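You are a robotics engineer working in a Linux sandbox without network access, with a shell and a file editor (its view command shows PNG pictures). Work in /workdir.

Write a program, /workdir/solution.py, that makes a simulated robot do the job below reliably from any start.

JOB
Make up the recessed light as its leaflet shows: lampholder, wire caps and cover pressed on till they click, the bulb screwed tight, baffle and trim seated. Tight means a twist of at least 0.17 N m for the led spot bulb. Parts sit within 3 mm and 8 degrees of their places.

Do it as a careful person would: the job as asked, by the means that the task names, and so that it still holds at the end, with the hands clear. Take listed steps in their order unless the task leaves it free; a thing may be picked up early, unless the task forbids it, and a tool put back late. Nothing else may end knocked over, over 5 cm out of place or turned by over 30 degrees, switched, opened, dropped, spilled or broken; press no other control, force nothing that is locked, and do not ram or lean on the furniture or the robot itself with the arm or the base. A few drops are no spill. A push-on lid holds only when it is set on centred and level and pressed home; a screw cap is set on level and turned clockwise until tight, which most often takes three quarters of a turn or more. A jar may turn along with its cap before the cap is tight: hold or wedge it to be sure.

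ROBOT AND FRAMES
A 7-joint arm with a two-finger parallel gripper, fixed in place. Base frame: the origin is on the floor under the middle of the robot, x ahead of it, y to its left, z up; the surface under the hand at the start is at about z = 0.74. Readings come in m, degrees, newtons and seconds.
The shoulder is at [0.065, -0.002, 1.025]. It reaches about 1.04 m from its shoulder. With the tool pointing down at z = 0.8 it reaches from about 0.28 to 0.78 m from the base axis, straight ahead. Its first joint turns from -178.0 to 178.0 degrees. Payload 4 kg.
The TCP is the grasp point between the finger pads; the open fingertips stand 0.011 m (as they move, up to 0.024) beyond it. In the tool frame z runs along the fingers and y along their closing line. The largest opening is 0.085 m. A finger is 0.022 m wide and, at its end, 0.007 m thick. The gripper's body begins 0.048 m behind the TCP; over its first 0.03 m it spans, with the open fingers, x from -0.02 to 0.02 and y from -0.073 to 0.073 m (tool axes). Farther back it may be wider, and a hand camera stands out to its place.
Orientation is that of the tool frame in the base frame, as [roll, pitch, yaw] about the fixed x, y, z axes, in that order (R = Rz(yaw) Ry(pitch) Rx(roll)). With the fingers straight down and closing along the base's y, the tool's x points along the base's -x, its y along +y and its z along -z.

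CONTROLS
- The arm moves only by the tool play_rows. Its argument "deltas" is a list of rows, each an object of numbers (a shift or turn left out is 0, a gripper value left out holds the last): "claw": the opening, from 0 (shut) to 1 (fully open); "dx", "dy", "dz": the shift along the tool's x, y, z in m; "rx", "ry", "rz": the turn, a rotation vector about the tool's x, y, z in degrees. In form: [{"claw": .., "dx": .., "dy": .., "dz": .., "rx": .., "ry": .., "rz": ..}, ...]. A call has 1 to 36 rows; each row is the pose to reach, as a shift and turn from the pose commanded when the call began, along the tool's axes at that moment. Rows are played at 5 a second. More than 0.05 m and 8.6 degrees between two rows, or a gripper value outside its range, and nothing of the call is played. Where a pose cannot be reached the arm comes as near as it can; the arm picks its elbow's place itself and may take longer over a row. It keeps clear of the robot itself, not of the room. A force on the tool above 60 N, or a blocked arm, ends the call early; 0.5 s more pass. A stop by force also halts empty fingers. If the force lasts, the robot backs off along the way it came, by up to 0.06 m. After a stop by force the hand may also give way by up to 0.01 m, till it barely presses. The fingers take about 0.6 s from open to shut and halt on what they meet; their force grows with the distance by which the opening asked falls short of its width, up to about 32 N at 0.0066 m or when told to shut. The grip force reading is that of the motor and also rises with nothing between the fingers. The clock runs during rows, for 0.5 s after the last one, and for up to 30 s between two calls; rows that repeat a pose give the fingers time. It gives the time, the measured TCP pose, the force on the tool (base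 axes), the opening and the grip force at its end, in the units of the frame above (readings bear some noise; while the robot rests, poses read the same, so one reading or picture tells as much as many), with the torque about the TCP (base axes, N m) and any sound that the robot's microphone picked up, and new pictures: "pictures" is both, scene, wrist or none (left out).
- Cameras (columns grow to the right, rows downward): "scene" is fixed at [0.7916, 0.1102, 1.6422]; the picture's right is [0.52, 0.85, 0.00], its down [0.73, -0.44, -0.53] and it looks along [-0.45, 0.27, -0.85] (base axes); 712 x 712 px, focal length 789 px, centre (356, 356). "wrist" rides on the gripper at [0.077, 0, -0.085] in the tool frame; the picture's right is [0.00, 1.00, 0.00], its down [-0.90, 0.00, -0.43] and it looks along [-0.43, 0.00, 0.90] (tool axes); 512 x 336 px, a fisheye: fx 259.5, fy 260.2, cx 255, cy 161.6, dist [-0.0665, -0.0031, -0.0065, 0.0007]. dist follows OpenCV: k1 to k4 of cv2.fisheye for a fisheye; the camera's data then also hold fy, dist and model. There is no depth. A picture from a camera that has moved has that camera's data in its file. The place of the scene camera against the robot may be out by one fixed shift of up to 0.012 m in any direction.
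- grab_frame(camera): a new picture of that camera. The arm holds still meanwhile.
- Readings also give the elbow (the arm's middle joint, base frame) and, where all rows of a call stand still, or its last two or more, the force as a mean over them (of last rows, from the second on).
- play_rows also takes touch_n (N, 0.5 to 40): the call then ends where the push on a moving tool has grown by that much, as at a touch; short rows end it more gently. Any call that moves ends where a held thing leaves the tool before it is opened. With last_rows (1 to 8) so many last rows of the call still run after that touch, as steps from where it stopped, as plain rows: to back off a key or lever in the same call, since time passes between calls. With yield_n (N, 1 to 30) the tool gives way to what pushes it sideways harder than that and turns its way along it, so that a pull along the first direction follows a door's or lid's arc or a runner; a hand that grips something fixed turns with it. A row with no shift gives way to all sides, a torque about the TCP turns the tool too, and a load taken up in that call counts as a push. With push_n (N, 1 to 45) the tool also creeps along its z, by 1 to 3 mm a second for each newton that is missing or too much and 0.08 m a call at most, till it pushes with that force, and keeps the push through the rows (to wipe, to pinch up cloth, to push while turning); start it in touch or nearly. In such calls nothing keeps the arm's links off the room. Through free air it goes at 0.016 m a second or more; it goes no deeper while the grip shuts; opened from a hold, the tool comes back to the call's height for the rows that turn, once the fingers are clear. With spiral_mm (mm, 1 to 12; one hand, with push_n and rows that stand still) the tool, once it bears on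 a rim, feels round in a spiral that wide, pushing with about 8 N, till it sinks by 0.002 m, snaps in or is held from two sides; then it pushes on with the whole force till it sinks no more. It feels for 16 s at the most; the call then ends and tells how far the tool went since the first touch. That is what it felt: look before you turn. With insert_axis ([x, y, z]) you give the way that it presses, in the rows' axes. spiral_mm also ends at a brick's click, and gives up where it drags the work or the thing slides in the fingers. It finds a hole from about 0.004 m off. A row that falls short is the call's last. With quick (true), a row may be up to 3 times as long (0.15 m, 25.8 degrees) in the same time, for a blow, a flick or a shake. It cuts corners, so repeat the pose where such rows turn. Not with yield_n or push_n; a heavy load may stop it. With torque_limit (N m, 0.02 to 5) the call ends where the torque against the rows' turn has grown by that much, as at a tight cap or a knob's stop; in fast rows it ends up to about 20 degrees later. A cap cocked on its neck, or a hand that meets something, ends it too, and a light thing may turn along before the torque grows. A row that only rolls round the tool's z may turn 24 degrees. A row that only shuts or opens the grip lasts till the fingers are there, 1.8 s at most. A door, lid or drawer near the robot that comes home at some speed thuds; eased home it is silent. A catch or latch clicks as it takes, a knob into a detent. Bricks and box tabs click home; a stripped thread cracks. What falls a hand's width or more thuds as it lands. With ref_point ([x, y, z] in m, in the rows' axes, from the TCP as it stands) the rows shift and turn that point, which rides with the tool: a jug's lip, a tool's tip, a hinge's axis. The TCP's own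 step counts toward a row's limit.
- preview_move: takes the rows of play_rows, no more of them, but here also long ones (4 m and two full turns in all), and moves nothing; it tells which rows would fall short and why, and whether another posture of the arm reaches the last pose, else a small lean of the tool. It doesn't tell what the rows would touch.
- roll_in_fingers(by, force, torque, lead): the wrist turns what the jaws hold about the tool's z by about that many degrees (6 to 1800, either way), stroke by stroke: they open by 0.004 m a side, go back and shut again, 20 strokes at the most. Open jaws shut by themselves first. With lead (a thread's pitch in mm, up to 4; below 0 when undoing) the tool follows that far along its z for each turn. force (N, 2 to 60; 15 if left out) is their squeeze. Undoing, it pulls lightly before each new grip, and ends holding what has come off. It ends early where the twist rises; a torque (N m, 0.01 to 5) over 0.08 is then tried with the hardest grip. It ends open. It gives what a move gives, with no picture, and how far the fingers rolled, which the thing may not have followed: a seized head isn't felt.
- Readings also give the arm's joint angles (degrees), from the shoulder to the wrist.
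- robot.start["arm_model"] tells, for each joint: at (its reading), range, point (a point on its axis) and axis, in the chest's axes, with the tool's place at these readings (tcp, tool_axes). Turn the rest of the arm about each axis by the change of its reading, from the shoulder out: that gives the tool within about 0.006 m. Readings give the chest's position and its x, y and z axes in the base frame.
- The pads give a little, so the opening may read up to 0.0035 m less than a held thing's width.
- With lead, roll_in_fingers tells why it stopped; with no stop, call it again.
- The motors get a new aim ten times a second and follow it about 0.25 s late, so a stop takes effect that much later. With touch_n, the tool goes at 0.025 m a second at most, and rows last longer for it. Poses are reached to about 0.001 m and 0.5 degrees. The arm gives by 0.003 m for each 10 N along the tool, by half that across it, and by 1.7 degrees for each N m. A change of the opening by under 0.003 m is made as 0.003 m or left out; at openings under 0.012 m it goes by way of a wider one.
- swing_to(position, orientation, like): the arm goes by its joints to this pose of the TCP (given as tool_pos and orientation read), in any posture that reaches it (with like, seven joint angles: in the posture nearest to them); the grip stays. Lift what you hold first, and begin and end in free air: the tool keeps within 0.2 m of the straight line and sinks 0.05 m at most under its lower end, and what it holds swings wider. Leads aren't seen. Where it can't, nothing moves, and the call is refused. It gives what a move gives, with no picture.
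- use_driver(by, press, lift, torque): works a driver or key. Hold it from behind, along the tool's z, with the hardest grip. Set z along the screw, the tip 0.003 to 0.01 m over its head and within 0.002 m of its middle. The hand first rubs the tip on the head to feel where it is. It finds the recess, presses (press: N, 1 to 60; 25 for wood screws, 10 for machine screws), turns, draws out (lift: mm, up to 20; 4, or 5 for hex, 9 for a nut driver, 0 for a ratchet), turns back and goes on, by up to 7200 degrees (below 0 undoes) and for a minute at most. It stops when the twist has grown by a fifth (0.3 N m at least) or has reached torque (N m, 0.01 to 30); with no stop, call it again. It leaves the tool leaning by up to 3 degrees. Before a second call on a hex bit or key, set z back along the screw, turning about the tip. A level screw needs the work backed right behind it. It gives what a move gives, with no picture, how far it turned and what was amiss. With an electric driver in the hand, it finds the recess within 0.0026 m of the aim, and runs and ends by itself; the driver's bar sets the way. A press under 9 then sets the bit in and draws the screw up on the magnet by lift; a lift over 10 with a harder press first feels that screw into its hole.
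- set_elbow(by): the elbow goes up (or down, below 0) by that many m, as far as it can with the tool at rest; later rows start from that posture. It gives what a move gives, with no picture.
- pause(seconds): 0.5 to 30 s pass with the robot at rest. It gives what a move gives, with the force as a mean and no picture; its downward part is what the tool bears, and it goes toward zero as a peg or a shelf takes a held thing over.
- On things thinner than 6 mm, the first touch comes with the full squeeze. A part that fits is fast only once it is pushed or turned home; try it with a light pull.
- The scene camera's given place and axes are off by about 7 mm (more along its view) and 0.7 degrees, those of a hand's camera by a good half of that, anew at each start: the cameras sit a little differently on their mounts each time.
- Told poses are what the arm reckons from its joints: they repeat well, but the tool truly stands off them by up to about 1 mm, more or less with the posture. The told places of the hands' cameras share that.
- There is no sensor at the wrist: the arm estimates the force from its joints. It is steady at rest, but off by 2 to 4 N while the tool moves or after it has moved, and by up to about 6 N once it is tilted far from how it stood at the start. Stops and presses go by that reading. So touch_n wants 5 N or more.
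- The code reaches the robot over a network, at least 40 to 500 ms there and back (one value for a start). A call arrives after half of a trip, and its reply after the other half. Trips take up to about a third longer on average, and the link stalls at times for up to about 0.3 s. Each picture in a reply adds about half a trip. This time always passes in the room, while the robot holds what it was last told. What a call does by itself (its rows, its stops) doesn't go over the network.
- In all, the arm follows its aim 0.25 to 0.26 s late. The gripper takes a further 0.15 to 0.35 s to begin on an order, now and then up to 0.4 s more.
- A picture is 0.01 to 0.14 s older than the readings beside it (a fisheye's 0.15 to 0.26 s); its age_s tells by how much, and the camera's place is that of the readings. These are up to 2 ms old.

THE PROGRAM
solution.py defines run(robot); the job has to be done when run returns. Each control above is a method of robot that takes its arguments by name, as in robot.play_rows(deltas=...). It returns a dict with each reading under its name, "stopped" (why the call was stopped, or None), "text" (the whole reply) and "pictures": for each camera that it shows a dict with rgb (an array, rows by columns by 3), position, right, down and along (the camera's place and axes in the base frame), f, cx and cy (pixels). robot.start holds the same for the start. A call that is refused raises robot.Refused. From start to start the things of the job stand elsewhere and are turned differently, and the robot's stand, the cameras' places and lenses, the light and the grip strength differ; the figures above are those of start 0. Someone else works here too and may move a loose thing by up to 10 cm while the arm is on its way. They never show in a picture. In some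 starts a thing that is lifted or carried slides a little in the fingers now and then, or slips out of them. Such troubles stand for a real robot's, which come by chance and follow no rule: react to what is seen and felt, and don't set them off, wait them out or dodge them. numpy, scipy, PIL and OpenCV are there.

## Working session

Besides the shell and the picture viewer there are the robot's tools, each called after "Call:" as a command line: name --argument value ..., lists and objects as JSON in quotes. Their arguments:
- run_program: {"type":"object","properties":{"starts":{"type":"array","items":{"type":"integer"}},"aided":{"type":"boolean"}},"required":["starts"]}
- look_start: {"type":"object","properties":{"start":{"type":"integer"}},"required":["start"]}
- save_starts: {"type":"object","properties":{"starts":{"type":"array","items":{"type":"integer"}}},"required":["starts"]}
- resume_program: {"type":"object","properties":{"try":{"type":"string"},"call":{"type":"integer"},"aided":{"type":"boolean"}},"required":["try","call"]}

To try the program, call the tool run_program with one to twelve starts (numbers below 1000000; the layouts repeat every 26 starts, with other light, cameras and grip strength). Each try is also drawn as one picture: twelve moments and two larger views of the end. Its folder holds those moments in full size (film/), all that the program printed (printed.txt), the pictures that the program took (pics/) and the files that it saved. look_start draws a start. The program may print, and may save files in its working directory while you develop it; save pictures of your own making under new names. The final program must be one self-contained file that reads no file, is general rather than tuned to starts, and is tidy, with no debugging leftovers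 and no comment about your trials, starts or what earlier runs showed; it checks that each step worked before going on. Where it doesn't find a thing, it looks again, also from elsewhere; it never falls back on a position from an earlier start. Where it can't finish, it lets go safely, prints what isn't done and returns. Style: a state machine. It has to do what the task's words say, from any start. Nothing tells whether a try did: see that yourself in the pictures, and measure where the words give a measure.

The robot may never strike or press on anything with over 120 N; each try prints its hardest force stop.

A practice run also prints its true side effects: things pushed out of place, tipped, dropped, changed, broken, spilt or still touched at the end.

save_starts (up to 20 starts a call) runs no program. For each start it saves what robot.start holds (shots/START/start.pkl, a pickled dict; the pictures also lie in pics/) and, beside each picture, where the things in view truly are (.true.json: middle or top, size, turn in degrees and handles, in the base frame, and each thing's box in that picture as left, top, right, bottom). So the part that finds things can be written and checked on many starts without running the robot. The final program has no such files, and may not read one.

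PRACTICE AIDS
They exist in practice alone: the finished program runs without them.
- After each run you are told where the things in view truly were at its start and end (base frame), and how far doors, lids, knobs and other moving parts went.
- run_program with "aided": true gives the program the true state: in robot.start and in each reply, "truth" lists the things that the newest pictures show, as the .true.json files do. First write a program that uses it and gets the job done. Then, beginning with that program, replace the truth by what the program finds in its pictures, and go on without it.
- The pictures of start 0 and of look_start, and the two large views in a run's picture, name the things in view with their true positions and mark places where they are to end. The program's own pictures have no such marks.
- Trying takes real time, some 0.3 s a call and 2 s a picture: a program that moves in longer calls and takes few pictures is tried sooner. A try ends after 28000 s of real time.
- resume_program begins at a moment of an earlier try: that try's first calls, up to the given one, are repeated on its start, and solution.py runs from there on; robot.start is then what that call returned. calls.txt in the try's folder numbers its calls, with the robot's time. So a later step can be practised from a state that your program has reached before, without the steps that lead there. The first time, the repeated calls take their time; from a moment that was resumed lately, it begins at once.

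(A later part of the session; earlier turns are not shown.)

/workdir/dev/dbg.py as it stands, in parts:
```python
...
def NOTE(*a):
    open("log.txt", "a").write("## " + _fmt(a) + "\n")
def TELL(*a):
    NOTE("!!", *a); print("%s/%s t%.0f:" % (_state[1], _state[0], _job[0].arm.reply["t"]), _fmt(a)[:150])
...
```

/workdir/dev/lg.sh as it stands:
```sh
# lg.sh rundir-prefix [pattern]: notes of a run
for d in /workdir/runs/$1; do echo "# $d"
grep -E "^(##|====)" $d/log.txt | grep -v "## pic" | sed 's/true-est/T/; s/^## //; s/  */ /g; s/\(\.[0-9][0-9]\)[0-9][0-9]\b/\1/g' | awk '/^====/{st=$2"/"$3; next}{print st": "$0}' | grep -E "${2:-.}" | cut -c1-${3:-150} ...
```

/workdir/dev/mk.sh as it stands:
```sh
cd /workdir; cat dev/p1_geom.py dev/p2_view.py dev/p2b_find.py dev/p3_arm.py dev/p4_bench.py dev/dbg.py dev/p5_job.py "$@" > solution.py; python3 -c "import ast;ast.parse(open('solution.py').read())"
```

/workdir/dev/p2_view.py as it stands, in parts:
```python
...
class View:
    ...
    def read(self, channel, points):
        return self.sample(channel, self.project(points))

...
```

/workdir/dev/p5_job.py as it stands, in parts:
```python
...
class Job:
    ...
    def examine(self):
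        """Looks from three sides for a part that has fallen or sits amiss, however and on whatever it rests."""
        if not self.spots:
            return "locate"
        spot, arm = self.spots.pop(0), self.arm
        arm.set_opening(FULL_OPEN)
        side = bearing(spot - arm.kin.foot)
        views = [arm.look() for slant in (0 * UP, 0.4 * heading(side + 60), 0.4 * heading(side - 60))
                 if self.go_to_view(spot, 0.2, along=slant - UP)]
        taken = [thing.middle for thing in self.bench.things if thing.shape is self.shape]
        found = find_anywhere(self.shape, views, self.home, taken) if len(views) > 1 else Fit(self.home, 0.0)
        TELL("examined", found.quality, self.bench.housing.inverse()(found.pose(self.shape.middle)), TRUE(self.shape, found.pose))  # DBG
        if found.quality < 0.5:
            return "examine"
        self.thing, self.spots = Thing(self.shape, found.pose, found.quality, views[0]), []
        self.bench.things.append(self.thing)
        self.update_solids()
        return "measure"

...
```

Call:
run_program --starts '[9,23,24,3]' --aided true

```text
start 9: the program ran to its end; ended at 1031 s after 425 calls; force stops 0; side effects: none; picture: runs/027_start9/film.png
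truly, at the start (base frame, m): light baffle middle [0.081, 0.595, 0.758], turned 157.0 degrees; light trim ring middle [0.232, 0.762, 0.749], turned -43.0 degrees; porcelain lampholder middle [0.552, 0.228, 0.759], turned -16.0 degrees; led spot bulb middle [0.187, 0.513, 0.76], turned 121.0 degrees; push-on wire cap middle [0.266, 0.348, 0.747], turned -165.0 degrees; push-on wire cap middle [0.539, 0.461, 0.747], turned 28.0 degrees; push-on wire cap middle [0.465, 0.542, 0.747], turned -43.0 degrees; splice cover middle [0.425, 0.282, 0.745], turned 143.0 degrees
truly, at the end (base frame, m): light baffle middle [0.34, 0.537, 0.826], turned 112.0 degrees; light trim ring middle [0.34, 0.537, 0.846], turned -26.0 degrees; porcelain lampholder middle [0.34, 0.537, 0.781], turned -17.0 degrees; led spot bulb middle [0.34, 0.537, 0.812], turned -109.0 degrees; splice cover middle [0.423, 0.454, 0.799], turned 135.0 degrees; recessed light leaflet middle [0.608, 0.711, 0.873], turned -52.0 degrees
The light is made up.

start 23: the program ran to its end; ended at 978 s after 392 calls; force stops 0; side effects: none; picture: runs/027_start23/film.png
truly, at the start (base frame, m): light baffle middle [0.394, 0.471, 0.758], turned 178.0 degrees; light trim ring middle [0.557, 0.435, 0.749], turned 87.0 degrees; porcelain lampholder middle [0.618, 0.121, 0.759], turned 24.0 degrees; led spot bulb middle [0.59, -0.12, 0.76], turned -160.0 degrees; push-on wire cap middle [0.45, -0.075, 0.747], turned 102.0 degrees; push-on wire cap middle [0.402, 0.028, 0.747], turned 107.0 degrees; splice cover middle [0.573, -0.022, 0.745], turned -84.0 degrees; recessed light leaflet middle [0.773, 0.18, 0.873], turned -93.0 degrees
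truly, at the end (base frame, m): light baffle middle [0.521, 0.239, 0.826], turned 179.0 degrees; light trim ring middle [0.521, 0.239, 0.846], turned 87.0 degrees; led spot bulb middle [0.52, 0.24, 0.812], turned -57.0 degrees; splice cover middle [0.52, 0.122, 0.799], turned -91.0 degrees; recessed light leaflet middle [0.773, 0.18, 0.873], turned -93.0 degrees
The light is made up.

start 24: the program ran to its end; ended at 609 s after 301 calls; force stops 0; side effects: cl lamp on the floor; picture: runs/027_start24/film.png
truly, at the start (base frame, m): light baffle middle [0.356, 0.224, 0.758], turned 113.0 degrees; light trim ring middle [0.436, 0.417, 0.749], turned -139.0 degrees; porcelain lampholder middle [0.671, 0.104, 0.759], turned 111.0 degrees; led spot bulb middle [0.788, -0.04, 0.76], turned 120.0 degrees; push-on wire cap middle [0.654, 0.296, 0.747], turned -126.0 degrees; push-on wire cap middle [0.683, 0.039, 0.747], turned 47.0 degrees; push-on wire cap middle [0.66, -0.127, 0.747], turned 121.0 degrees; splice cover middle [0.821, 0.149, 0.745], turned 17.0 degrees
truly, at the end (base frame, m): light baffle middle [0.356, 0.224, 0.758], turned 113.0 degrees; light trim ring middle [0.436, 0.417, 0.749], turned -139.0 degrees; porcelain lampholder middle [0.552, 0.254, 0.781], turned 157.0 degrees; led spot bulb middle [-0.099, 0.65, 0.02], turned 126.0 degrees; push-on wire cap middle [0.654, 0.296, 0.747], turned -126.0 degrees; push-on wire cap middle [0.683, 0.039, 0.747], turned 47.0 degrees; push-on wire cap middle [0.66, -0.127, 0.747], turned 121.0 degrees; splice cover middle [0.821, 0.149, 0.745], turned 17.0 degrees; recessed light leaflet middle [0.812, 0.443, 0.873], turned -48.0 degrees
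oved? 0.0000
lampholder/locate t51: not where it was 0.8854 [0.6708 0.1034 0.759 ] true-est [ 80.2 -35.4   0. ] tilt 0/0.0 dyaw 7
bulb/carry t206: FAULT the bulb slipped out of the fingers
bulb/examine t220: examined 0.4375 [ 0.3968 -0.1144 -0.0026] true-est [-849.8  757.9 -717.4] tilt 74/98.1 dyaw -85
bulb/examine t277: examined 0.4583 [ 0.0026 -0.0001  0.0237] true-est [-652.9  397.8 -743.7] tilt 74/171.6 dyaw -54
bulb/examine t293: examined 0.3867 [0.1242 0.3403 0.0202] true-est [-980.   244.  -740.2] tilt 74/61.4 dyaw 167
bulb/examine t308: examined 0.3129 [-0.1624 -0.0173  0.0258] true-est [-524.4  293.  -745.8] tilt 74/80.6 dyaw 103
bulb/examine t322: examined 0.4792 [-0.1655  0.1329  0.1342] true-est [-628.7  184.9 -854.2] tilt 74/83.5 dyaw 109
bulb/examine t343: examined 0.4125 [0.2216 0.2872 0.0877] true-est [-1011.    350.5  -807.7] tilt 74/78.6 dyaw 148
bulb/examine t356: examined 0.0000 [0.    0.    0.082] true-est [-651.1  395.9 -802. ] tilt 74/0.0 dyaw 171
bulb/examine t409: examined 0.4792 [-0.0061  0.0042  0.0152] true-est [-649.9  388.6 -735.2] tilt 74/159.8 dyaw -53
bulb/examine t423: examined 0.3929 [0.13   0.3291 0.0252] true-est [-976.1  255.9 -745.2] tilt 74/66.9 dyaw 161
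bulb/examine t437: examined 0.3563 [-0.1387  0.0257  0.0167] true-est [-571.5  279.4 -736.7] tilt 74/90.5 dyaw 55
bulb/examine t451: examined 0.4583 [-0.1688  0.1191  0.1482] true-est [-616.5  192.2 -868.2] tilt 74/103.3 dyaw 113
bulb/examine t471: examined 0.4217 [0.2242 0.2964 0.0796] true-est [-1019.3   345.8  -799.6] tilt 74/81.6 dyaw 145
bulb/examine t484: examined 0.0000 [0.    0.    0.082] true-est [-651.1  395.9 -802. ] tilt 74/0.0 dyaw 171
bulb/examine t537: examined 0.4635 [-0.0065  0.0046  0.0146] true-est [-649.8  388.  -734.6] tilt 74/157.4 dyaw -53
bulb/examine t550: examined 0.3846 [0.1548 0.2857 0.0552] true-est [-962.9  304.2 -775.2] tilt 74/59.3 dyaw 17
bulb/examine t565: examined 0.3500 [-0.1392  0.024   0.0173] true-est [-570.   280.2 -737.3] tilt 74/89.5 dyaw 56
bulb/examine t578: examined 0.4375 [-0.1661  0.1295  0.1368] true-est [-625.8  186.8 -856.8] tilt 74/84.1 dyaw 110
bulb/examine t598: examined 0.5325 [0.2321 0.2777 0.1177] true-est [-1011.7   364.6  -837.7] tilt 74/140.0 dyaw -96
bulb/measure t607: not where it was 0.1538 [0.9149 0.2831 0.8577] true-est [-1013.9   366.9  -837.7] tilt 74/140.0 dyaw -96
bulb/search t607: FAULT the bulb was not found
Not done: bulb, wire cap, wire cap, wire cap, cover, baffle, trim - the bulb was not found

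start 3: the program ran to its end; ended at 1031 s after 408 calls; force stops 0; side effects: none; picture: runs/027_start3/film.png
truly, at the start (base frame, m): light baffle middle [0.208, 0.541, 0.758], turned 178.0 degrees; light trim ring middle [0.314, 0.719, 0.749], turned -52.0 degrees; porcelain lampholder middle [0.522, 0.336, 0.759], turned -89.0 degrees; led spot bulb middle [0.438, 0.268, 0.76], turned 32.0 degrees; push-on wire cap middle [0.671, 0.336, 0.747], turned 25.0 degrees; push-on wire cap middle [0.379, 0.351, 0.747], turned 154.0 degrees; push-on wire cap middle [0.492, 0.219, 0.747], turned -88.0 degrees; splice cover middle [0.755, 0.435, 0.745], turned -76.0 degrees
truly, at the end (base frame, m): light baffle middle [0.411, 0.538, 0.826], turned 149.0 degrees; light trim ring middle [0.411, 0.538, 0.846], turned -38.0 degrees; porcelain lampholder middle [0.41, 0.537, 0.781], turned -74.0 degrees; led spot bulb middle [0.41, 0.537, 0.812], turned -91.0 degrees; splice cover middle [0.494, 0.454, 0.799], turned -45.0 degrees; recessed light leaflet middle [0.586, 0.793, 0.873], turned -41.0 degrees
cap/pick t683: moved? 0.0000
cap/locate t686: not where it was 1.0000 [0.5877 0.3125 0.747 ] true-est [14.3 80.5  0. ] tilt 88/90.0 dyaw -91
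The light is made up.
```

```bash
cd /workdir; sh dev/lg.sh "027_start24" "bulb/(loc|meas|plan|pick|carry|set)" 220 | head -40; grep -n "==== bulb carry" -A14 runs/027_start24/log.txt | cut -c1-260 | tail -60
```

```text
# /workdir/runs/027_start24
bulb/measure: located [ 0.757 -0.04 0.75] 1.00 T [-0.7 0.4 -1. ] tilt 74/74.0 dyaw 115
bulb/measure: measured 1.00 1.00 sense T [-1. 0.4 -1. ] tilt 74/74.0 dyaw 115
bulb/plan: move False 104.71 24.21 tool [ 0.80 -0.04 0.77] [ 0.309 0.28 -0.907 ] w 0.05 0.00 0.00 to [ 0.55 -0.01 0.75] [0.73 0.61 0.27]
bulb/pick: pre q 0.84 [-1.90 -0.871 0. ] T [ 0.9 1.4 -1. ] tilt 74/74.0 dyaw 115
bulb/pick: grip q 0.50 moved [ 0.39 -0.73 -1.42] 2.93 T [-0.9 1. -1.2] tilt 75/74.3 dyaw 115
bulb/carry: way 16 0.03
bulb/carry: grip q 0.61 moved [-0.03 0.28 0.24] 0.27 T [-1.3 0.7 -1.4] tilt 74/74.0 dyaw 106
bulb/carry: swung q 0.64 0.79
bulb/set_down: landed 0.74
bulb/measure: located [ 0.55 -0.01 0.75] 0.98 T [-0.4 0.9 -1. ] tilt 75/74.0 dyaw 112
bulb/measure: measured 0.71 0.98 sense T [-0.6 0.6 1.1] tilt 75/74.6 dyaw 111
bulb/plan: move True 15.73 9.31 tool [0.60 0.02 0.77] [-0.38 -0.33 -0.86] w 0.05 0.00 0.00 to [0.55 0.25 0.789 ] [0. 0. 1.]
bulb/pick: pre q 0.96 [0.19 0.80 0. ] T [-1. 0. 1.1] tilt 75/74.6 dyaw 111
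bulb/pick: grip q 0.70 moved [-0.58 0.22 1.74] 3.01 T [-1. 0.2 1.1] tilt 75/74.5 dyaw 111
bulb/carry: way 25 0.10
bulb/carry: !! FAULT the bulb slipped out of the fingers
bulb/measure: located [0.92 0.29 0.883 ] 0.53 T [-1011.7 364.6 -837.7] tilt 74/140.0 dyaw -96
bulb/measure: measured 0.23 0.26 sense T [-1014. 367.2 -837.7] tilt 74/140.0 dyaw -96
bulb/measure: measured 0.15 0.19 sense T [-1013.9 366.9 -837.7] tilt 74/140.0 dyaw -96
bulb/measure: !! not where it was 0.15 [0.91 0.28 0.85] T [-1013.9 366.9 -837.7] tilt 74/140.0 dyaw -96
109:==== bulb carry
110-## way 16 0.0312
111-t: 155.8 | p: [0.5935 0.0174 0.7886] | o: [-179.9 20.0 -140.0] | force: [1.2 2.5 -0.9] | torque: [-0.28 0.13 -0.33] | width: 0.05 | q: [-14.0 42.3 -11.3 104.2 -19.1 21.1 -116.3]
112-## pic v021_bulb_carry.pkl
113-## grip q 0.6176 moved [-0.0365  0.2836  0.2472] 0.2787 true-est [-1.3  0.7 -1.4] tilt 74/74.0 dyaw 106
114-## swung q 0.6471 0.7953
115-==== bulb set_down
116-t: 157.8 | p: [0.5935 0.0175 0.7886] | o: [-179.9 20.1 -140.0] | force: [1.3 2.5 -1.0] | torque: [-0.27 0.13 -0.33] | width: 0.05 | q: [-14.1 42.4 -11.3 104.2 -19.2 21.1 -116.3]
117-t: 160.9 | p: [0.5932 0.0175 0.7769] | o: [-179.9 20.0 -140.0] | force: [0.3 0.9 -0.3] | torque: [-0.31 0.07 -0.15] | width: 0.05 | q: [-14.3 43.8 -11.7 104.5 -19.5 19.4 -115.5] | stopped in row 11: TOUCH
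118-t: 162.7 | p: [0.5932 0.0174 0.7769] | o: [179.5 19.9 -140.1] | force: [0.7 1.1 0.4] | torque: [-0.23 0.13 -0.07] | width: 0.05 | q: [-14.4 43.9 -11.6 104.0 -19.7 20.4 -115.3] | stopped in row 5: TOUCH
119-## landed 0.7404
120-t: 164.1 | p: [0.5933 0.0174 0.7769] | o: [179.5 19.9 -140.1] | force: [1.0 1.1 -0.2] | torque: [-0.23 0.12 -0.07] | width: 0.0605 | q: [-14.4 43.9 -11.6 104.0 -19.7 20.4 -115.3]
121-t: 166.0 | p: [0.5933 0.017 0.8218] | o: [179.5 19.9 -140.1] | force: [0.4 0.9 -1.6] | torque: [-0.38 0.03 -0.26] | width: 0.0605 | q: [-13.1 38.5 -9.5 102.7 -19.6 26.8 -117.1]
122-==== bulb locate
123-t: 167.4 | p: [0.5932 0.017 0.8217] | o: [179.5 19.9 -140.1] | force: [0.4 0.9 -1.7] | torque: [-0.38 0.03 -0.26] | width: 0.0853 | q: [-13.1 38.5 -9.5 102.7 -19.6 26.8 -117.1]
--
144:==== bulb carry
145-## way 25 0.1013
146-t: 205.8 | p: [0.5374 0.1326 0.8342] | o: [169.8 5.5 -111.0] | force: [0.5 1.0 -1.1] | torque: [-0.17 0.1 -0.17] | width: 0.0425 | q: [-4.4 44.8 -23.5 86.6 7.2 56.8 -128.2] | stopped in row 13: the held thing left the tool
147-## !! FAULT the bulb slipped out of the fingers
148-==== bulb recover
149-t: 207.8 | p: [0.5372 0.1322 0.9356] | o: [169.8 5.5 -110.9] | force: [0.8 0.6 -1.7] | torque: [-0.07 0.26 -0.22] | width: 0.0425 | q: [-5.3 37.4 -25.4 79.4 4.8 71.0 -128.2] | heard: thud
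150-==== bulb examine
151-t: 210.0 | p: [0.5372 0.1322 0.9352] | o: [169.7 5.5 -110.9] | force: [0.9 0.6 -1.7] | torque: [-0.06 0.27 -0.23] | width: 0.0847 | q: [-5.3 37.4 -25.4 79.4 4.8 71.0 -128.2]
152-t: 212.2 | p: [0.544 0.1507 0.8502] | o: [-179.8 -25.1 -120.1] | force: [-1.2 -2.2 0.2] | torque: [0.28 0.0 -0.02] | width: 0.0847 | q: [21.4 53.0 -9.1 65.9 20.4 83.9 -154.5]
153-## pic v026_bulb_examine.pkl
154-t: 215.3 | p: [0.5296 0.1287 0.8774] | o: [179.9 15.4 -99.8] | force: [1.5 0.7 -0.8] | torque: [-0.06 0.34 -0.14] | width: 0.0847 | q: [-15.5 36.4 -32.9 98.4 6.3 44.4 -115.2]
155-## pic v027_bulb_examine.pkl
156-t: 219.8 | p: [0.4533 0.1503 0.8447] | o: [179.7 -24.9 -20.1] | force: [0.7 -0.7 -1.0] | torque: [0.14 0.16 -0.12] | width: 0.0847 | q: [20.9 28.1 -19.7 124.8 67.3 32.9 -117.1]
157-## pic v028_bulb_examine.pkl
158-## !! examined 0.4375 [ 0.3968 -0.1144 -0.0026] true-est [-849.8  757.9 -717.4] tilt 74/98.1 dyaw -85
```

View /workdir/runs/027_start24/film.png

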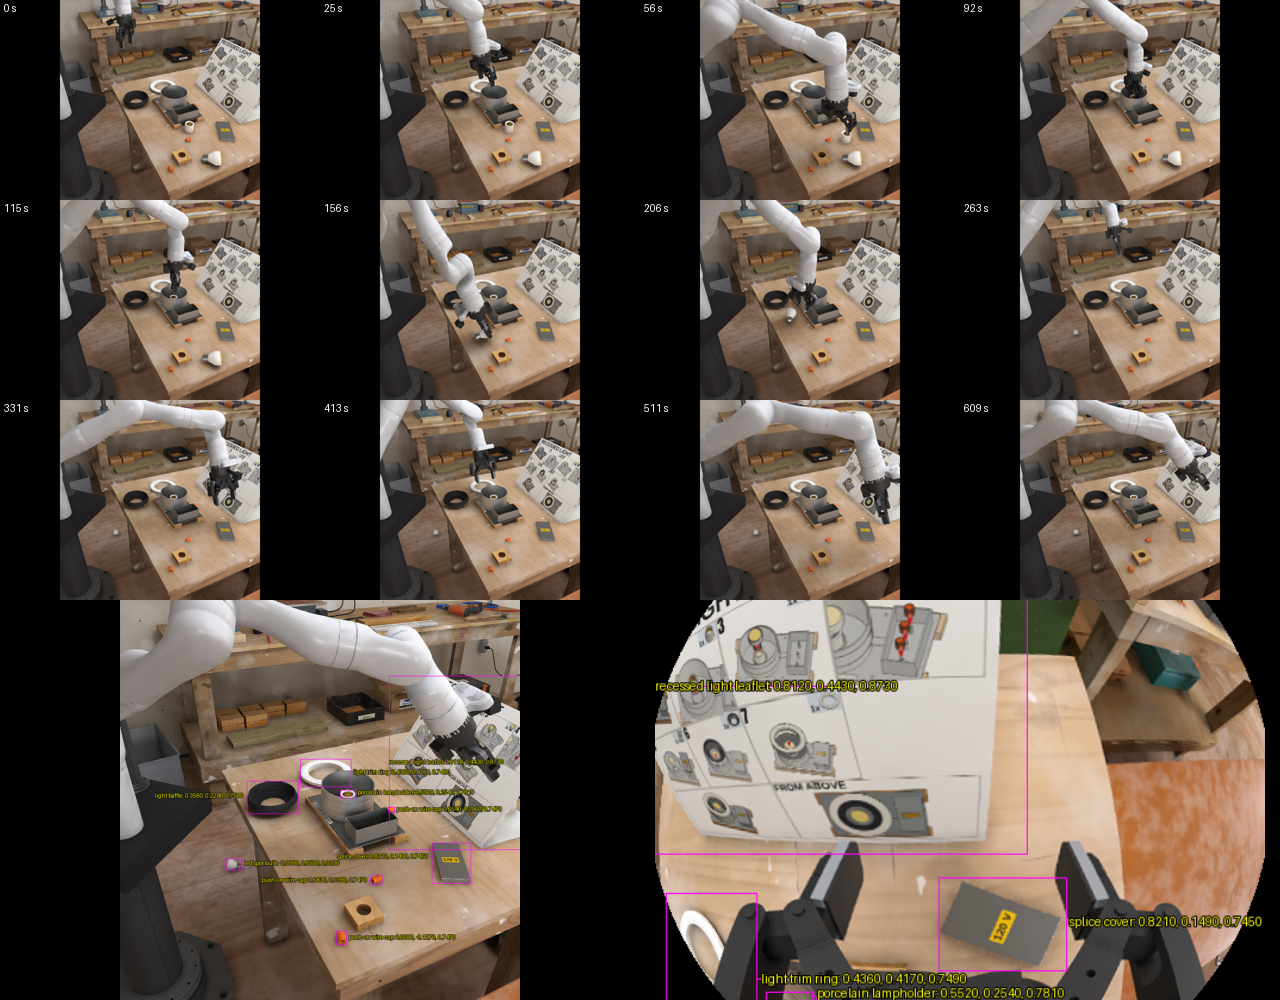

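```bash
cd /workdir; python3 - <<'E'
import re
s=open('dev/p5_job.py').read()
s=s.replace('TELL("examined", found.quality,','(TELL if found.quality >= 0.5 else NOTE)("examined", found.quality,')
open('dev/p5_job.py','w').write(s)
E
sh dev/mk.sh
```

```text
(no output)
```

Call:
run_program --starts '[26,27,30,31,33,34,36,37,39,40,41,42]' --aided true

```text
start 26: the program ran to its end; ended at 1050 s after 403 calls; force stops 0; side effects: none; picture: runs/028_start26/film.png
truly, at the start (base frame, m): light baffle middle [0.198, 0.374, 0.758], turned -52.0 degrees; light trim ring middle [0.145, 0.576, 0.749], turned -8.0 degrees; porcelain lampholder middle [0.341, 0.632, 0.759], turned -124.0 degrees; led spot bulb middle [0.597, 0.422, 0.76], turned 10.0 degrees; push-on wire cap middle [0.544, 0.486, 0.747], turned -115.0 degrees; push-on wire cap middle [0.489, 0.387, 0.747], turned 100.0 degrees; push-on wire cap middle [0.632, 0.329, 0.747], turned 121.0 degrees; splice cover middle [0.633, 0.527, 0.745], turned -171.0 degrees
truly, at the end (base frame, m): light baffle middle [0.36, 0.521, 0.826], turned -97.0 degrees; light trim ring middle [0.36, 0.52, 0.846], turned -8.0 degrees; porcelain lampholder middle [0.36, 0.52, 0.781], turned -105.0 degrees; led spot bulb middle [0.36, 0.52, 0.812], turned -28.0 degrees; splice cover middle [0.478, 0.52, 0.799], turned -180.0 degrees; recessed light leaflet middle [0.3, 0.816, 0.873], turned -2.0 degrees
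The light is made up.

start 27: the program ran to its end; ended at 1224 s after 457 calls; force stops 0; side effects: none; picture: runs/028_start27/film.png
truly, at the start (base frame, m): light baffle middle [0.187, 0.487, 0.758], turned -19.0 degrees; light trim ring middle [0.358, 0.634, 0.749], turned 44.0 degrees; porcelain lampholder middle [0.436, 0.187, 0.759], turned -154.0 degrees; led spot bulb middle [0.722, 0.179, 0.76], turned -114.0 degrees; push-on wire cap middle [0.566, 0.447, 0.747], turned 9.0 degrees; push-on wire cap middle [0.474, 0.108, 0.747], turned -159.0 degrees; push-on wire cap middle [0.548, 0.068, 0.747], turned 164.0 degrees; splice cover middle [0.63, 0.251, 0.745], turned -52.0 degrees
truly, at the end (base frame, m): light baffle middle [0.446, 0.432, 0.826], turned -59.0 degrees; light trim ring middle [0.447, 0.432, 0.846], turned 48.0 degrees; porcelain lampholder middle [0.446, 0.431, 0.781], turned -94.0 degrees; led spot bulb middle [0.446, 0.431, 0.812], turned -73.0 degrees; splice cover middle [0.529, 0.348, 0.799], turned -45.0 degrees; recessed light leaflet middle [0.726, 0.546, 0.873], turned -29.0 degrees
cap/pick t351: FAULT the fingers did not take the wire cap
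cap/pick t395: FAULT the fingers did not take the wire cap
cap/pick t438: FAULT the fingers did not take the wire cap
The light is made up.

start 30: the program ran to its end; ended at 1087 s after 502 calls; force stops 0; side effects: none; picture: runs/028_start30/film.png
truly, at the start (base frame, m): light baffle middle [0.261, 0.47, 0.758], turned -88.0 degrees; light trim ring middle [0.371, 0.648, 0.749], turned 45.0 degrees; porcelain lampholder middle [0.432, 0.294, 0.759], turned 165.0 degrees; led spot bulb middle [0.453, 0.198, 0.76], turned 80.0 degrees; push-on wire cap middle [0.661, 0.156, 0.747], turned -179.0 degrees; push-on wire cap middle [0.59, 0.05, 0.747], turned -23.0 degrees; push-on wire cap middle [0.398, 0.24, 0.747], turned -90.0 degrees; splice cover middle [0.709, 0.271, 0.745], turned 57.0 degrees
truly, at the end (base frame, m): 
cap/set_down t454: FAULT a move was stopped: stopped in row 2: the held thing left the tool; the commanded pose is now the measured one
cap/examine t467: examined 1.0000 [ 0.3172 -0.0374  0.0079] true-est [ 0.4 -0.7  1.1] tilt 0/1.8 dyaw 113
cover/carry t675: FAULT the cover slipped out of the fingers
cover/search t1084: FAULT the cover was not found
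Not done: cover, baffle, trim - the cover was not found

start 31: the program ran to its end; ended at 900 s after 364 calls; force stops 0; side effects: none; picture: runs/028_start31/film.png
truly, at the start (base frame, m): light baffle middle [0.184, 0.524, 0.758], turned 89.0 degrees; light trim ring middle [0.297, 0.7, 0.749], turned 142.0 degrees; porcelain lampholder middle [0.58, 0.477, 0.759], turned -11.0 degrees; led spot bulb middle [0.629, 0.089, 0.755], turned -42.0 degrees; push-on wire cap middle [0.481, 0.257, 0.747], turned -103.0 degrees; push-on wire cap middle [0.325, 0.335, 0.747], turned 145.0 degrees; push-on wire cap middle [0.423, 0.293, 0.747], turned -64.0 degrees; splice cover middle [0.778, 0.396, 0.745], turned 167.0 degrees
truly, at the end (base frame, m): light baffle middle [0.41, 0.467, 0.826], turned 60.0 degrees; light trim ring middle [0.411, 0.467, 0.846], turned 157.0 degrees; led spot bulb middle [0.41, 0.467, 0.812], turned -29.0 degrees; splice cover middle [0.494, 0.383, 0.799], turned 135.0 degrees; recessed light leaflet middle [0.611, 0.675, 0.873], turned -46.0 degrees
The light is made up.

start 33: the program ran to its end; ended at 706 s after 276 calls; force stops 0; side effects: none; picture: runs/028_start33/film.png
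truly, at the start (base frame, m): light baffle middle [0.504, 0.443, 0.758], turned 2.0 degrees; light trim ring middle [0.719, 0.403, 0.749], turned 108.0 degrees; porcelain lampholder middle [0.673, -0.023, 0.759], turned 25.0 degrees; led spot bulb middle [0.496, 0.218, 0.76], turned -21.0 degrees; push-on wire cap middle [0.714, 0.221, 0.747], turned 31.0 degrees; push-on wire cap middle [0.504, 0.075, 0.747], turned 65.0 degrees; push-on wire cap middle [0.442, -0.058, 0.747], turned 6.0 degrees; splice cover middle [0.554, -0.077, 0.745], turned -178.0 degrees
truly, at the end (base frame, m): light baffle middle [0.504, 0.443, 0.758], turned 2.0 degrees; light trim ring middle [0.719, 0.403, 0.749], turned 108.0 degrees; porcelain lampholder middle [0.62, 0.19, 0.781], turned 54.0 degrees; led spot bulb middle [0.62, 0.19, 0.812], turned -59.0 degrees; push-on wire cap middle [0.709, 0.221, 0.747], turned 97.0 degrees; push-on wire cap middle [0.587, 0.072, 0.79], turned 130.0 degrees; push-on wire cap middle [0.653, 0.072, 0.79], turned -60.0 degrees; splice cover middle [0.554, -0.077, 0.745], turned -178.0 degrees; recessed light leaflet middle [0.918, 0.036, 0.873], turned -82.0 degrees
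cap/pick t337: FAULT the fingers did not take the wire cap
cap/measure t353: not where it was 0.2708 [0.7074 0.22   0.747 ] true-est [1.6 1.  0. ] tilt 90/90.0 dyaw 90
cap/locate t675: not where it was 1.0000 [0.7081 0.2219 0.747 ] true-est [ 0.9 -0.9  0. ] tilt 90/90.0 dyaw -82
cap/locate t689: not where it was 0.9792 [0.7086 0.22   0.747 ] true-est [0.4 1.  0. ] tilt 90/90.0 dyaw 87
cap/locate t704: not where it was 0.9792 [0.7082 0.2198 0.747 ] true-est [0.8 1.2 0. ] tilt 90/90.0 dyaw 89
cap/locate t704: FAULT the wire cap was not found
Not done: wire cap, cover, baffle, trim - the wire cap was not found

start 34: the program ran to its end; ended at 1128 s after 444 calls; force stops 0; side effects: none; picture: runs/028_start34/film.png
truly, at the start (base frame, m): light baffle middle [0.079, 0.568, 0.758], turned -114.0 degrees; light trim ring middle [0.215, 0.732, 0.749], turned -59.0 degrees; porcelain lampholder middle [0.543, 0.211, 0.759], turned 155.0 degrees; led spot bulb middle [0.287, 0.383, 0.76], turned -72.0 degrees; push-on wire cap middle [0.527, 0.447, 0.747], turned -155.0 degrees; push-on wire cap middle [0.351, 0.265, 0.747], turned -160.0 degrees; push-on wire cap middle [0.409, 0.258, 0.747], turned 174.0 degrees; splice cover middle [0.488, 0.337, 0.745], turned -2.0 degrees
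truly, at the end (base frame, m): light baffle middle [0.34, 0.537, 0.826], turned -173.0 degrees; light trim ring middle [0.34, 0.537, 0.846], turned -34.0 degrees; porcelain lampholder middle [0.339, 0.537, 0.781], turned 172.0 degrees; led spot bulb middle [0.339, 0.537, 0.812], turned -83.0 degrees; splice cover middle [0.423, 0.454, 0.799], turned -45.0 degrees; recessed light leaflet middle [0.53, 0.762, 0.873], turned -49.0 degrees
lampholder/survey t2: FAULT a swing was stopped: the arm was blocked (forearm on the robot's body); the commanded pose is now the measured one
lampholder/survey t4: FAULT a swing was stopped: the arm was blocked (forearm on the robot's body); the commanded pose is now the measured one
lampholder/survey t6: FAULT a swing was stopped: the arm was blocked (forearm on the robot's body); the commanded pose is now the measured one
cap/pick t569: FAULT the fingers did not take the wire cap
cap/locate t575: not where it was 1.0000 [0.3134 0.3424 0.7495] true-est [ 35.6 -43.4  -0.5] tilt 0/0.0 dyaw -22
trim/seat t1020: FAULT the trim is not seated
trim/examine t1034: examined 0.8190 [-0.1672  0.037   0.0076] true-est [ 0.7 -1.1  1.4] tilt 0/0.4 dyaw -4
The light is made up.

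start 36: the program ran to its end; ended at 969 s after 415 calls; force stops 0; side effects: none; picture: runs/028_start36/film.png
truly, at the start (base frame, m): light baffle middle [0.264, 0.516, 0.758], turned -14.0 degrees; light trim ring middle [0.314, 0.727, 0.749], turned -134.0 degrees; porcelain lampholder middle [0.419, 0.331, 0.759], turned -101.0 degrees; led spot bulb middle [0.529, 0.288, 0.76], turned 84.0 degrees; push-on wire cap middle [0.563, 0.117, 0.747], turned -155.0 degrees; push-on wire cap middle [0.373, 0.415, 0.747], turned 75.0 degrees; push-on wire cap middle [0.578, 0.236, 0.747], turned 149.0 degrees; splice cover middle [0.629, 0.348, 0.745], turned 15.0 degrees
truly, at the end (base frame, m): light baffle middle [0.446, 0.502, 0.826], turned -36.0 degrees; light trim ring middle [0.446, 0.502, 0.846], turned -118.0 degrees; porcelain lampholder middle [0.445, 0.502, 0.781], turned -135.0 degrees; led spot bulb middle [0.445, 0.502, 0.812], turned -140.0 degrees; splice cover middle [0.529, 0.419, 0.799], turned -45.0 degrees; recessed light leaflet middle [0.64, 0.741, 0.873], turned -44.0 degrees
lampholder/pick t59: FAULT the fingers did not take the lampholder
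lampholder/locate t64: not where it was 0.8646 [0.4188 0.3307 0.759 ] true-est [-69.8  51.3   0. ] tilt 0/0.0 dyaw -105
bulb/insert t177: spiral 4.3535
The light is made up.

start 37: the program ran to its end; ended at 1093 s after 407 calls; force stops 0; side effects: none; picture: runs/028_start37/film.png
truly, at the start (base frame, m): light baffle middle [0.188, 0.464, 0.758], turned 10.0 degrees; light trim ring middle [0.291, 0.681, 0.749], turned -41.0 degrees; porcelain lampholder middle [0.621, 0.36, 0.759], turned 60.0 degrees; led spot bulb middle [0.423, 0.191, 0.76], turned 128.0 degrees; push-on wire cap middle [0.566, 0.498, 0.747], turned 40.0 degrees; push-on wire cap middle [0.47, 0.611, 0.747], turned 111.0 degrees; push-on wire cap middle [0.423, 0.271, 0.747], turned -64.0 degrees; splice cover middle [0.734, 0.287, 0.745], turned -42.0 degrees
truly, at the end (base frame, m): light baffle middle [0.41, 0.467, 0.826], turned -20.0 degrees; light trim ring middle [0.41, 0.467, 0.846], turned -87.0 degrees; led spot bulb middle [0.41, 0.467, 0.812], turned 168.0 degrees; splice cover middle [0.494, 0.383, 0.799], turned -45.0 degrees; recessed light leaflet middle [0.576, 0.705, 0.873], turned -47.0 degrees
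cap/pick t331: FAULT the fingers did not take the wire cap
cap/locate t338: not where it was 1.0000 [0.4706 0.6114 0.747 ] true-est [-62.6  69.6   0. ] tilt 90/90.0 dyaw -54
The light is made up.

start 39: the program ran to its end; ended at 252 s after 192 calls; force stops 0; side effects: none; picture: runs/028_start39/film.png
truly, at the start (base frame, m): light baffle middle [0.072, 0.656, 0.758], turned -165.0 degrees; light trim ring middle [0.235, 0.804, 0.749], turned -162.0 degrees; porcelain lampholder middle [0.213, 0.589, 0.759], turned 153.0 degrees; led spot bulb middle [0.237, 0.469, 0.76], turned 14.0 degrees; push-on wire cap middle [0.43, 0.252, 0.747], turned -159.0 degrees; push-on wire cap middle [0.521, 0.47, 0.747], turned 29.0 degrees; push-on wire cap middle [0.331, 0.483, 0.747], turned 18.0 degrees; splice cover middle [0.458, 0.379, 0.745], turned -76.0 degrees
truly, at the end (base frame, m): light baffle middle [0.072, 0.656, 0.758], turned -165.0 degrees; light trim ring middle [0.235, 0.804, 0.749], turned -162.0 degrees; porcelain lampholder middle [0.34, 0.608, 0.781], turned 123.0 degrees; led spot bulb middle [0.237, 0.469, 0.76], turned 14.0 degrees; push-on wire cap middle [0.43, 0.252, 0.747], turned -159.0 degrees; push-on wire cap middle [0.521, 0.47, 0.747], turned 29.0 degrees; push-on wire cap middle [0.331, 0.483, 0.747], turned 18.0 degrees; splice cover middle [0.458, 0.379, 0.745], turned -76.0 degrees
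bulb/measure t101: FAULT a move was stopped: stopped in row 3: the arm was blocked (arm near the robot's body); the commanded pose is now the measured one
bulb/measure t117: FAULT a swing was stopped: the arm was blocked (arm near the robot's body); the commanded pose is now the measured one
bulb/measure t137: FAULT the arm found no way to a pose
bulb/measure t156: FAULT the arm found no way to a pose
bulb/measure t176: FAULT a swing was stopped: the arm was blocked (arm near the robot's body); the commanded pose is now the measured one
bulb/measure t195: FAULT a swing was stopped: the arm was blocked (arm near the robot's body); the commanded pose is now the measured one
bulb/measure t215: FAULT the arm found no way to a pose
bulb/measure t233: FAULT the arm found no way to a pose
bulb/measure t252: FAULT the arm found no way to a pose
Not done: bulb, wire cap, wire cap, wire cap, cover, baffle, trim - the arm found no way to a pose

start 40: the program ran to its end; ended at 486 s after 277 calls; force stops 1, the hardest at 92 N; side effects: none; picture: runs/028_start40/film.png
truly, at the start (base frame, m): light baffle middle [0.071, 0.52, 0.758], turned -9.0 degrees; light trim ring middle [0.202, 0.666, 0.749], turned -131.0 degrees; porcelain lampholder middle [0.186, 0.446, 0.759], turned 57.0 degrees; led spot bulb middle [0.256, 0.332, 0.76], turned -112.0 degrees; push-on wire cap middle [0.601, 0.386, 0.747], turned -4.0 degrees; push-on wire cap middle [0.468, 0.473, 0.747], turned -168.0 degrees; push-on wire cap middle [0.449, 0.124, 0.747], turned -5.0 degrees; splice cover middle [0.452, 0.33, 0.745], turned -100.0 degrees
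truly, at the end (base frame, m): light baffle middle [0.071, 0.52, 0.758], turned -9.0 degrees; light trim ring middle [0.202, 0.666, 0.749], turned -131.0 degrees; push-on wire cap middle [0.601, 0.386, 0.747], turned -4.0 degrees; push-on wire cap middle [0.468, 0.473, 0.747], turned -168.0 degrees; push-on wire cap middle [0.449, 0.124, 0.747], turned -5.0 degrees; splice cover middle [0.452, 0.33, 0.745], turned -100.0 degrees
bulb/carry t140: FAULT a swing was stopped: the force on the tool passed its limit at 92 N (the readings are from after the stop); the commanded pose is now the measur
bulb/examine t175: FAULT the arm found no way to a pose
bulb/examine t260: examined 0.5192 [ 0.0477 -0.0097  0.0468] true-est [-65.5  30.6   9.2] tilt 15/38.6 dyaw -60
bulb/measure t272: not where it was 0.1852 [0.3295 0.4596 0.7868] true-est [-64.5  32.4   9.2] tilt 15/38.6 dyaw -69
bulb/examine t358: examined 0.5714 [ 0.0438 -0.0095  0.0486] true-est [-62.9  27.7   7.4] tilt 15/34.0 dyaw -60
bulb/measure t366: not where it was 0.1152 [0.33   0.463  0.7886] true-est [-65.   29.    7.4] tilt 15/34.0 dyaw -50
bulb/search t484: FAULT the bulb was not found
Not done: bulb, wire cap, wire cap, wire cap, cover, baffle, trim - the bulb was not found

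start 41: the program ran to its end; ended at 1120 s after 409 calls; force stops 0; side effects: none; picture: runs/028_start41/film.png
truly, at the start (base frame, m): light baffle middle [0.422, 0.153, 0.758], turned 59.0 degrees; light trim ring middle [0.625, 0.143, 0.749], turned -14.0 degrees; porcelain lampholder middle [0.467, -0.288, 0.759], turned -174.0 degrees; led spot bulb middle [0.43, -0.114, 0.76], turned -101.0 degrees; push-on wire cap middle [0.67, -0.054, 0.747], turned 42.0 degrees; push-on wire cap middle [0.445, -0.48, 0.747], turned -103.0 degrees; push-on wire cap middle [0.587, -0.428, 0.747], turned -137.0 degrees; splice cover middle [0.57, -0.329, 0.745], turned 169.0 degrees
truly, at the end (base frame, m): light baffle middle [0.57, -0.111, 0.826], turned -2.0 degrees; light trim ring middle [0.571, -0.111, 0.846], turned -58.0 degrees; led spot bulb middle [0.57, -0.11, 0.812], turned -150.0 degrees; splice cover middle [0.57, -0.228, 0.799], turned 89.0 degrees; recessed light leaflet middle [0.867, -0.04, 0.873], turned -91.0 degrees
bulb/insert t159: spiral 6.0022
cover/insert t910: spiral 8.4000
The light is made up.

start 42: the program ran to its end; ended at 964 s after 388 calls; force stops 0; side effects: none; picture: runs/028_start42/film.png
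truly, at the start (base frame, m): light baffle middle [0.251, 0.439, 0.758], turned -95.0 degrees; light trim ring middle [0.348, 0.613, 0.749], turned -44.0 degrees; porcelain lampholder middle [0.341, 0.264, 0.759], turned -75.0 degrees; led spot bulb middle [0.495, 0.231, 0.76], turned -162.0 degrees; push-on wire cap middle [0.563, 0.074, 0.747], turned 53.0 degrees; push-on wire cap middle [0.485, 0.103, 0.747], turned 22.0 degrees; push-on wire cap middle [0.637, 0.434, 0.747], turned -157.0 degrees; splice cover middle [0.757, 0.241, 0.745], turned 159.0 degrees
truly, at the end (base frame, m): light baffle middle [0.445, 0.431, 0.826], turned -125.0 degrees; light trim ring middle [0.445, 0.43, 0.846], turned -44.0 degrees; porcelain lampholder middle [0.446, 0.431, 0.781], turned -106.0 degrees; led spot bulb middle [0.446, 0.431, 0.812], turned -73.0 degrees; splice cover middle [0.529, 0.348, 0.799], turned 135.0 degrees; recessed light leaflet middle [0.715, 0.579, 0.873], turned -47.0 degrees
The light is made up.
```

```bash
cd /workdir; head -20 runs/028_start34/log.txt | cut -c1-330; echo; grep -n "blocked" -B6 runs/028_start39/log.txt | head -50 | cut -c1-300; sed -n 110,151p dev/p1_geom.py
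```

```text
t: 0.0 | p: [0.0487 0.423 1.0749] | o: [180.0 0.0 -180.0] | force: [0.0 0.0 0.0] | torque: [0.0 0.0 0.0] | width: 0.0851 | q: [91.0 15.5 -0.4 82.9 0.1 81.7 88.6]
==== lampholder survey
t: 1.9 | p: [0.0549 0.4289 1.0707] | o: [178.1 -0.3 170.8] | force: [0.9 2.3 -0.5] | torque: [-0.25 0.1 0.02] | width: 0.0851 | q: [91.0 14.9 0.6 84.4 -0.1 78.7 80.4] | the forearm leant on something up to 24 N | stops so far: 1 | stopped: the arm was blocked (forearm on the robot's body)
## !! FAULT a swing was stopped: the arm was blocked (forearm on the robot's body); the commanded pose is now the measured one
==== lampholder recover
==== lampholder survey
t: 3.7 | p: [0.0323 0.4086 1.0617] | o: [-178.8 -3.5 173.7] | force: [0.3 0.5 -0.1] | torque: [-0.03 0.1 0.02] | width: 0.0851 | q: [90.8 14.4 -0.1 86.9 -3.7 79.4 83.5] | the forearm leant on something up to 40 N | hardest press of base trunk or arm so far: 37 N | stops so far: 2 | stopped: the arm was blocked (forearm on the ro
## !! FAULT a swing was stopped: the arm was blocked (forearm on the robot's body); the commanded pose is now the measured one
==== lampholder recover
==== lampholder survey
t: 6.1 | p: [0.048 0.421 1.0562] | o: [178.2 -3.9 155.6] | force: [1.3 1.4 -1.8] | torque: [-0.16 0.16 0.08] | width: 0.0851 | q: [90.8 13.3 1.9 89.5 -3.4 74.1 67.4] | the forearm leant on something up to 67 N | hardest press of base trunk or arm so far: 67 N | stops so far: 3 | stopped: the arm was blocked (forearm on the robot
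## !! FAULT a swing was stopped: the arm was blocked (forearm on the robot's body); the commanded pose is now the measured one
==== lampholder recover
==== lampholder survey
t: 10.5 | p: [0.1039 0.4648 1.0903] | o: [179.9 -25.6 84.9] | force: [0.0 0.9 -1.4] | torque: [-0.09 -0.03 0.0] | width: 0.0851 | q: [92.3 3.6 8.5 100.3 -1.1 50.6 1.5] | the forearm leant on something up to 54 N | hardest press of base trunk or arm so far: 67 N | stops so far: 3
## pic v001_lampholder_survey.pkl
t: 13.6 | p: [0.3036 0.3984 1.0902] | o: [179.9 -25.5 58.6] | force: [-0.2 1.8 -1.9] | torque: [-0.03 -0.09 -0.12] | width: 0.0851 | q: [58.7 3.9 0.3 100.0 -0.1 50.7 0.3] | hardest press of base trunk or arm so far: 67 N | stops so far: 3
## pic v002_lampholder_survey.pkl
t: 16.7 | p: [0.4533 0.2515 1.0907] | o: [-180.0 -25.3 32.8] | force: [-0.3 0.9 -1.1] | torque: [-0.03 -0.07 -0.07] | width: 0.0851 | q: [34.7 3.8 2.5 99.8 -0.5 51.0 0.9] | hardest press of base trunk or arm so far: 67 N | stops so far: 3
## pic v003_lampholder_survey.pkl

78-==== bulb measure
79-## located [0.2677 0.4759 0.7519] 0.9219 true-est [ 0.1  0.8 -1. ] tilt 74/74.0 dyaw -180
80-t: 100.1 | p: [0.1787 0.4682 0.9281] | o: [179.9 -12.1 0.0] | force: [1.6 -1.8 0.6] | torque: [0.29 0.44 0.09] | width: 0.0853 | q: [98.5 29.7 23.1 93.0 0.8 57.0 -78.8]
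81-## refused [ 115.7421   32.3115    0.      117.7252   66.3234   62.8744 -146.0515]
82-## refused [ 107.1211   31.0058   11.55    105.3626   33.5617   59.9372 -112.4258]
83-## refused [102.8105  30.3529  17.325   99.1813  17.1809  58.4686 -95.6129]
84:t: 101.3 | p: [0.1786 0.4681 0.9521] | o: [180.0 -12.1 -0.1] | force: [1.3 -1.8 0.3] | torque: [0.43 0.31 0.09] | width: 0.0853 | q: [97.4 27.8 21.3 90.8 2.4 60.7 -79.8] | stops so far: 1 | stopped in row 3: the arm was blocked (arm near the robot's body)
85:## !! FAULT a move was stopped: stopped in row 3: the arm was blocked (arm near the robot's body); the commanded pose is now the measured one
--
99-## refused [ 115.7416   27.226     0.      115.7109   63.2396   65.9029 -138.9277]
100-## refused [ 106.3208   26.963    10.2     102.3555   33.1698   64.6514 -109.5139]
101-## refused [101.6104  26.8315  15.3     95.6777  18.1349  64.0257 -94.8069]
102-t: 111.8 | p: [0.1694 0.436 1.0698] | o: [180.0 -0.2 76.0] | force: [1.6 -0.8 -0.6] | torque: [0.29 0.41 0.14] | width: 0.0853 | q: [76.1 19.0 0.5 78.9 -0.1 81.9 0.4] | stops so far: 1
103-t: 112.8 | p: [0.1333 0.4437 1.0696] | o: [-180.0 -0.2 80.3] | force: [1.8 -1.3 -1.5] | torque: [0.27 0.51 0.16] | width: 0.0853 | q: [79.3 19.1 -1.7 78.8 0.6 81.9 -0.6] | stops so far: 1
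104-## refused [ 115.744    32.3168    0.      117.7124   66.3185   62.8783 -146.0442]
105:t: 117.1 | p: [0.1635 0.4021 0.9728] | o: [152.8 -18.2 45.6] | force: [1.5 -2.0 0.7] | torque: [0.34 0.37 0.13] | width: 0.0853 | q: [96.4 25.3 -1.3 97.6 32.3 72.7 -70.6] | stops so far: 2 | stopped: the arm was blocked (arm near the robot's body)
106:## !! FAULT a swing was stopped: the arm was blocked (arm near the robot's body); the commanded pose is now the measured one
--
169-## refused [ 115.7466   27.2301    0.      115.7026   63.2345   65.9075 -138.9251]
170-## refused [ 103.7233   26.0151    0.1     104.6513   44.1672   67.1037 -119.3126]
171-## refused [  97.7117   25.4075    0.15     99.1256   34.6336   67.7019 -109.5063]
172-t: 170.6 | p: [0.1696 0.4363 1.0705] | o: [179.9 -0.2 76.0] | force: [1.3 -0.4 -2.8] | torque: [0.12 0.53 0.0] | width: 0.0853 | q: [73.9 19.1 -2.7 78.7 1.0 82.0 -0.6] | stops so far: 2
173-t: 171.5 | p: [0.1335 0.4436 1.0702] | o: [179.9 -0.1 80.4] | force: [1.2 -1.5 1.2] | torque: [0.35 0.41 0.08] | width: 0.0853 | q: [79.0 19.2 -2.1 78.7 0.8 82.0 -0.7] | stops so far: 2
174-## refused [ 115.7491   32.3203    0.      117.7039   66.3122   62.8826 -146.0402]
175:t: 175.8 | p: [0.1639 0.4025 0.9729] | o: [152.4 -18.4 45.7] | force: [2.9 -2.1 -0.4] | torque: [0.28 0.42 0.09] | width: 0.0853 | q: [96.7 25.5 -1.1 97.5 32.4 72.9 -70.8] | stops so far: 3 | stopped: the arm was blocked (arm near the robot's body)
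176:## !! FAULT a swing was stopped: the arm was blocked (arm near the robot's body); the commanded pose is now the measured one
--
191-## refused [ 115.798    27.2119    0.      115.7393   63.2071   65.9268 -138.9585]
192-## refused [ 103.849    25.9059    0.3     104.7197   43.9035   67.0634 -119.1293]
193-## refused [  97.8745   25.253     0.45     99.2098   34.2518   67.6317 -109.2146]
194-t: 189.9 | p: [0.1698 0.4361 1.0692] | o: [-180.0 0.1 76.0] | force: [1.7 -1.6 -0.9] | torque: [0.33 0.48 0.09] | width: 0.0853 | q: [73.0 19.4 -4.1 78.5 1.4 82.2 -1.1] | stops so far: 3
195-t: 190.8 | p: [0.1337 0.4432 1.0698] | o: [180.0 0.1 80.6] | force: [-2.1 -1.5 0.3] | torque: [0.38 0.0 0.07] | width: 0.0853 | q: [78.9 19.3 -2.3 78.6 0.8 82.2 -0.5] | stops so far: 3
196-## refused [ 115.8005   32.3049    0.      117.7413   66.2833   62.8973 -146.0745]
197:t: 195.1 | p: [0.1633 0.4022 0.9724] | o: [152.5 -18.1 45.8] | force: [1.7 -1.6 -0.3] | torque: [0.17 0.33 0.02] | width: 0.0853 | q: [96.6 25.5 -1.1 97.5 32.2 72.8 -70.4] | stops so far: 4 | stopped: the arm was blocked (arm near the robot's body)
198:## !! FAULT a swing was stopped: the arm was blocked (arm near the robot's body); the commanded pose is now the measured one
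    def descend(self, q, p, R, steps, elbow_up):
        """Damped least squares from the postures q; gives the postures and whether they arrive."""
        q = q.copy()
        for step in range(steps + 1):
            tcp, tool, points, axes = self.forward(q)
            twist = Rotation.from_matrix(R @ tool.transpose(0, 2, 1)).as_rotvec()
            error = np.hstack([p - tcp, 0.3 * twist])
            if step == steps:
                return q, np.linalg.norm(error, axis=1) < 0.002
            J = np.concatenate([np.cross(axes, tcp[:, None] - points), 0.3 * axes], 2).transpose(0, 2, 1)
            if elbow_up:
                J[:, :, 2] = 0
            Jt = J.transpose(0, 2, 1)
            dq = np.degrees(Jt @ np.linalg.solve(J @ Jt + 2e-4 * np.eye(6), error[..., None]))[..., 0]
            q += dq / np.maximum(1, np.abs(dq).max(1, keepdims=True) / 25)

    def postures(self, p, R):
        """The best elbow-up posture for each pose, and its margin in degrees (below 0: out of reach)."""
        p, R = np.reshape(p, (-1, 3)), np.reshape(R, (-1, 3, 3))
        wrist = p - 0.31 * R[:, :, 2] - self.foot
        reach, rise = np.hypot(wrist[:, 0], wrist[:, 1]), wrist[:, 2] - self.points[1, 2]
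        upper, fore = (np.linalg.norm(self.points[k + 2] - self.points[k]) for k in (1, 3))
        span = np.hypot(reach, rise)
        bend = np.arccos(np.clip((span ** 2 - upper ** 2 - fore ** 2) / (2 * upper * fore), -1, 0.99))
        lean = np.arctan2(reach, rise) - np.arctan2(fore * np.sin(bend), upper + fore * np.cos(bend))
        swivel = np.arctan2(wrist[:, 1], wrist[:, 0]) + np.arcsin(np.minimum(0.02 / reach, 1))
        q = np.degrees(np.column_stack([swivel, lean, 0 * lean, bend, np.zeros((len(p), 3))]))
        straight = self.forward(q)[1]
        a, b, c = Rotation.from_matrix(straight.transpose(0, 2, 1) @ R).as_euler("ZYZ", degrees=True).T
        both = np.vstack([np.column_stack([q[:, :4], -a + flip, sign * -b, -c + flip])
                          for flip, sign in ((0, 1), (180, -1))])
        both, arrived = self.descend(both, np.vstack([p, p]), np.vstack([R, R]), 7, True)
        both = wrap(both)
        margin = np.where(arrived, self.margin(both), -99.0)
        best = np.argmax((np.minimum(margin, 20) + 5 * (both[:, 5] > 0)).reshape(2, -1), axis=0)
        pick = best * len(p) + np.arange(len(p))
        return both[pick], margin[pick]

    def margin(self, q):
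        """Degrees left to the nearest joint limit or straight wrist."""
        limits = np.minimum(q - self.range[:, 0], self.range[:, 1] - q).min(1)
        return np.minimum(limits, np.abs(q[:, 5]))
```

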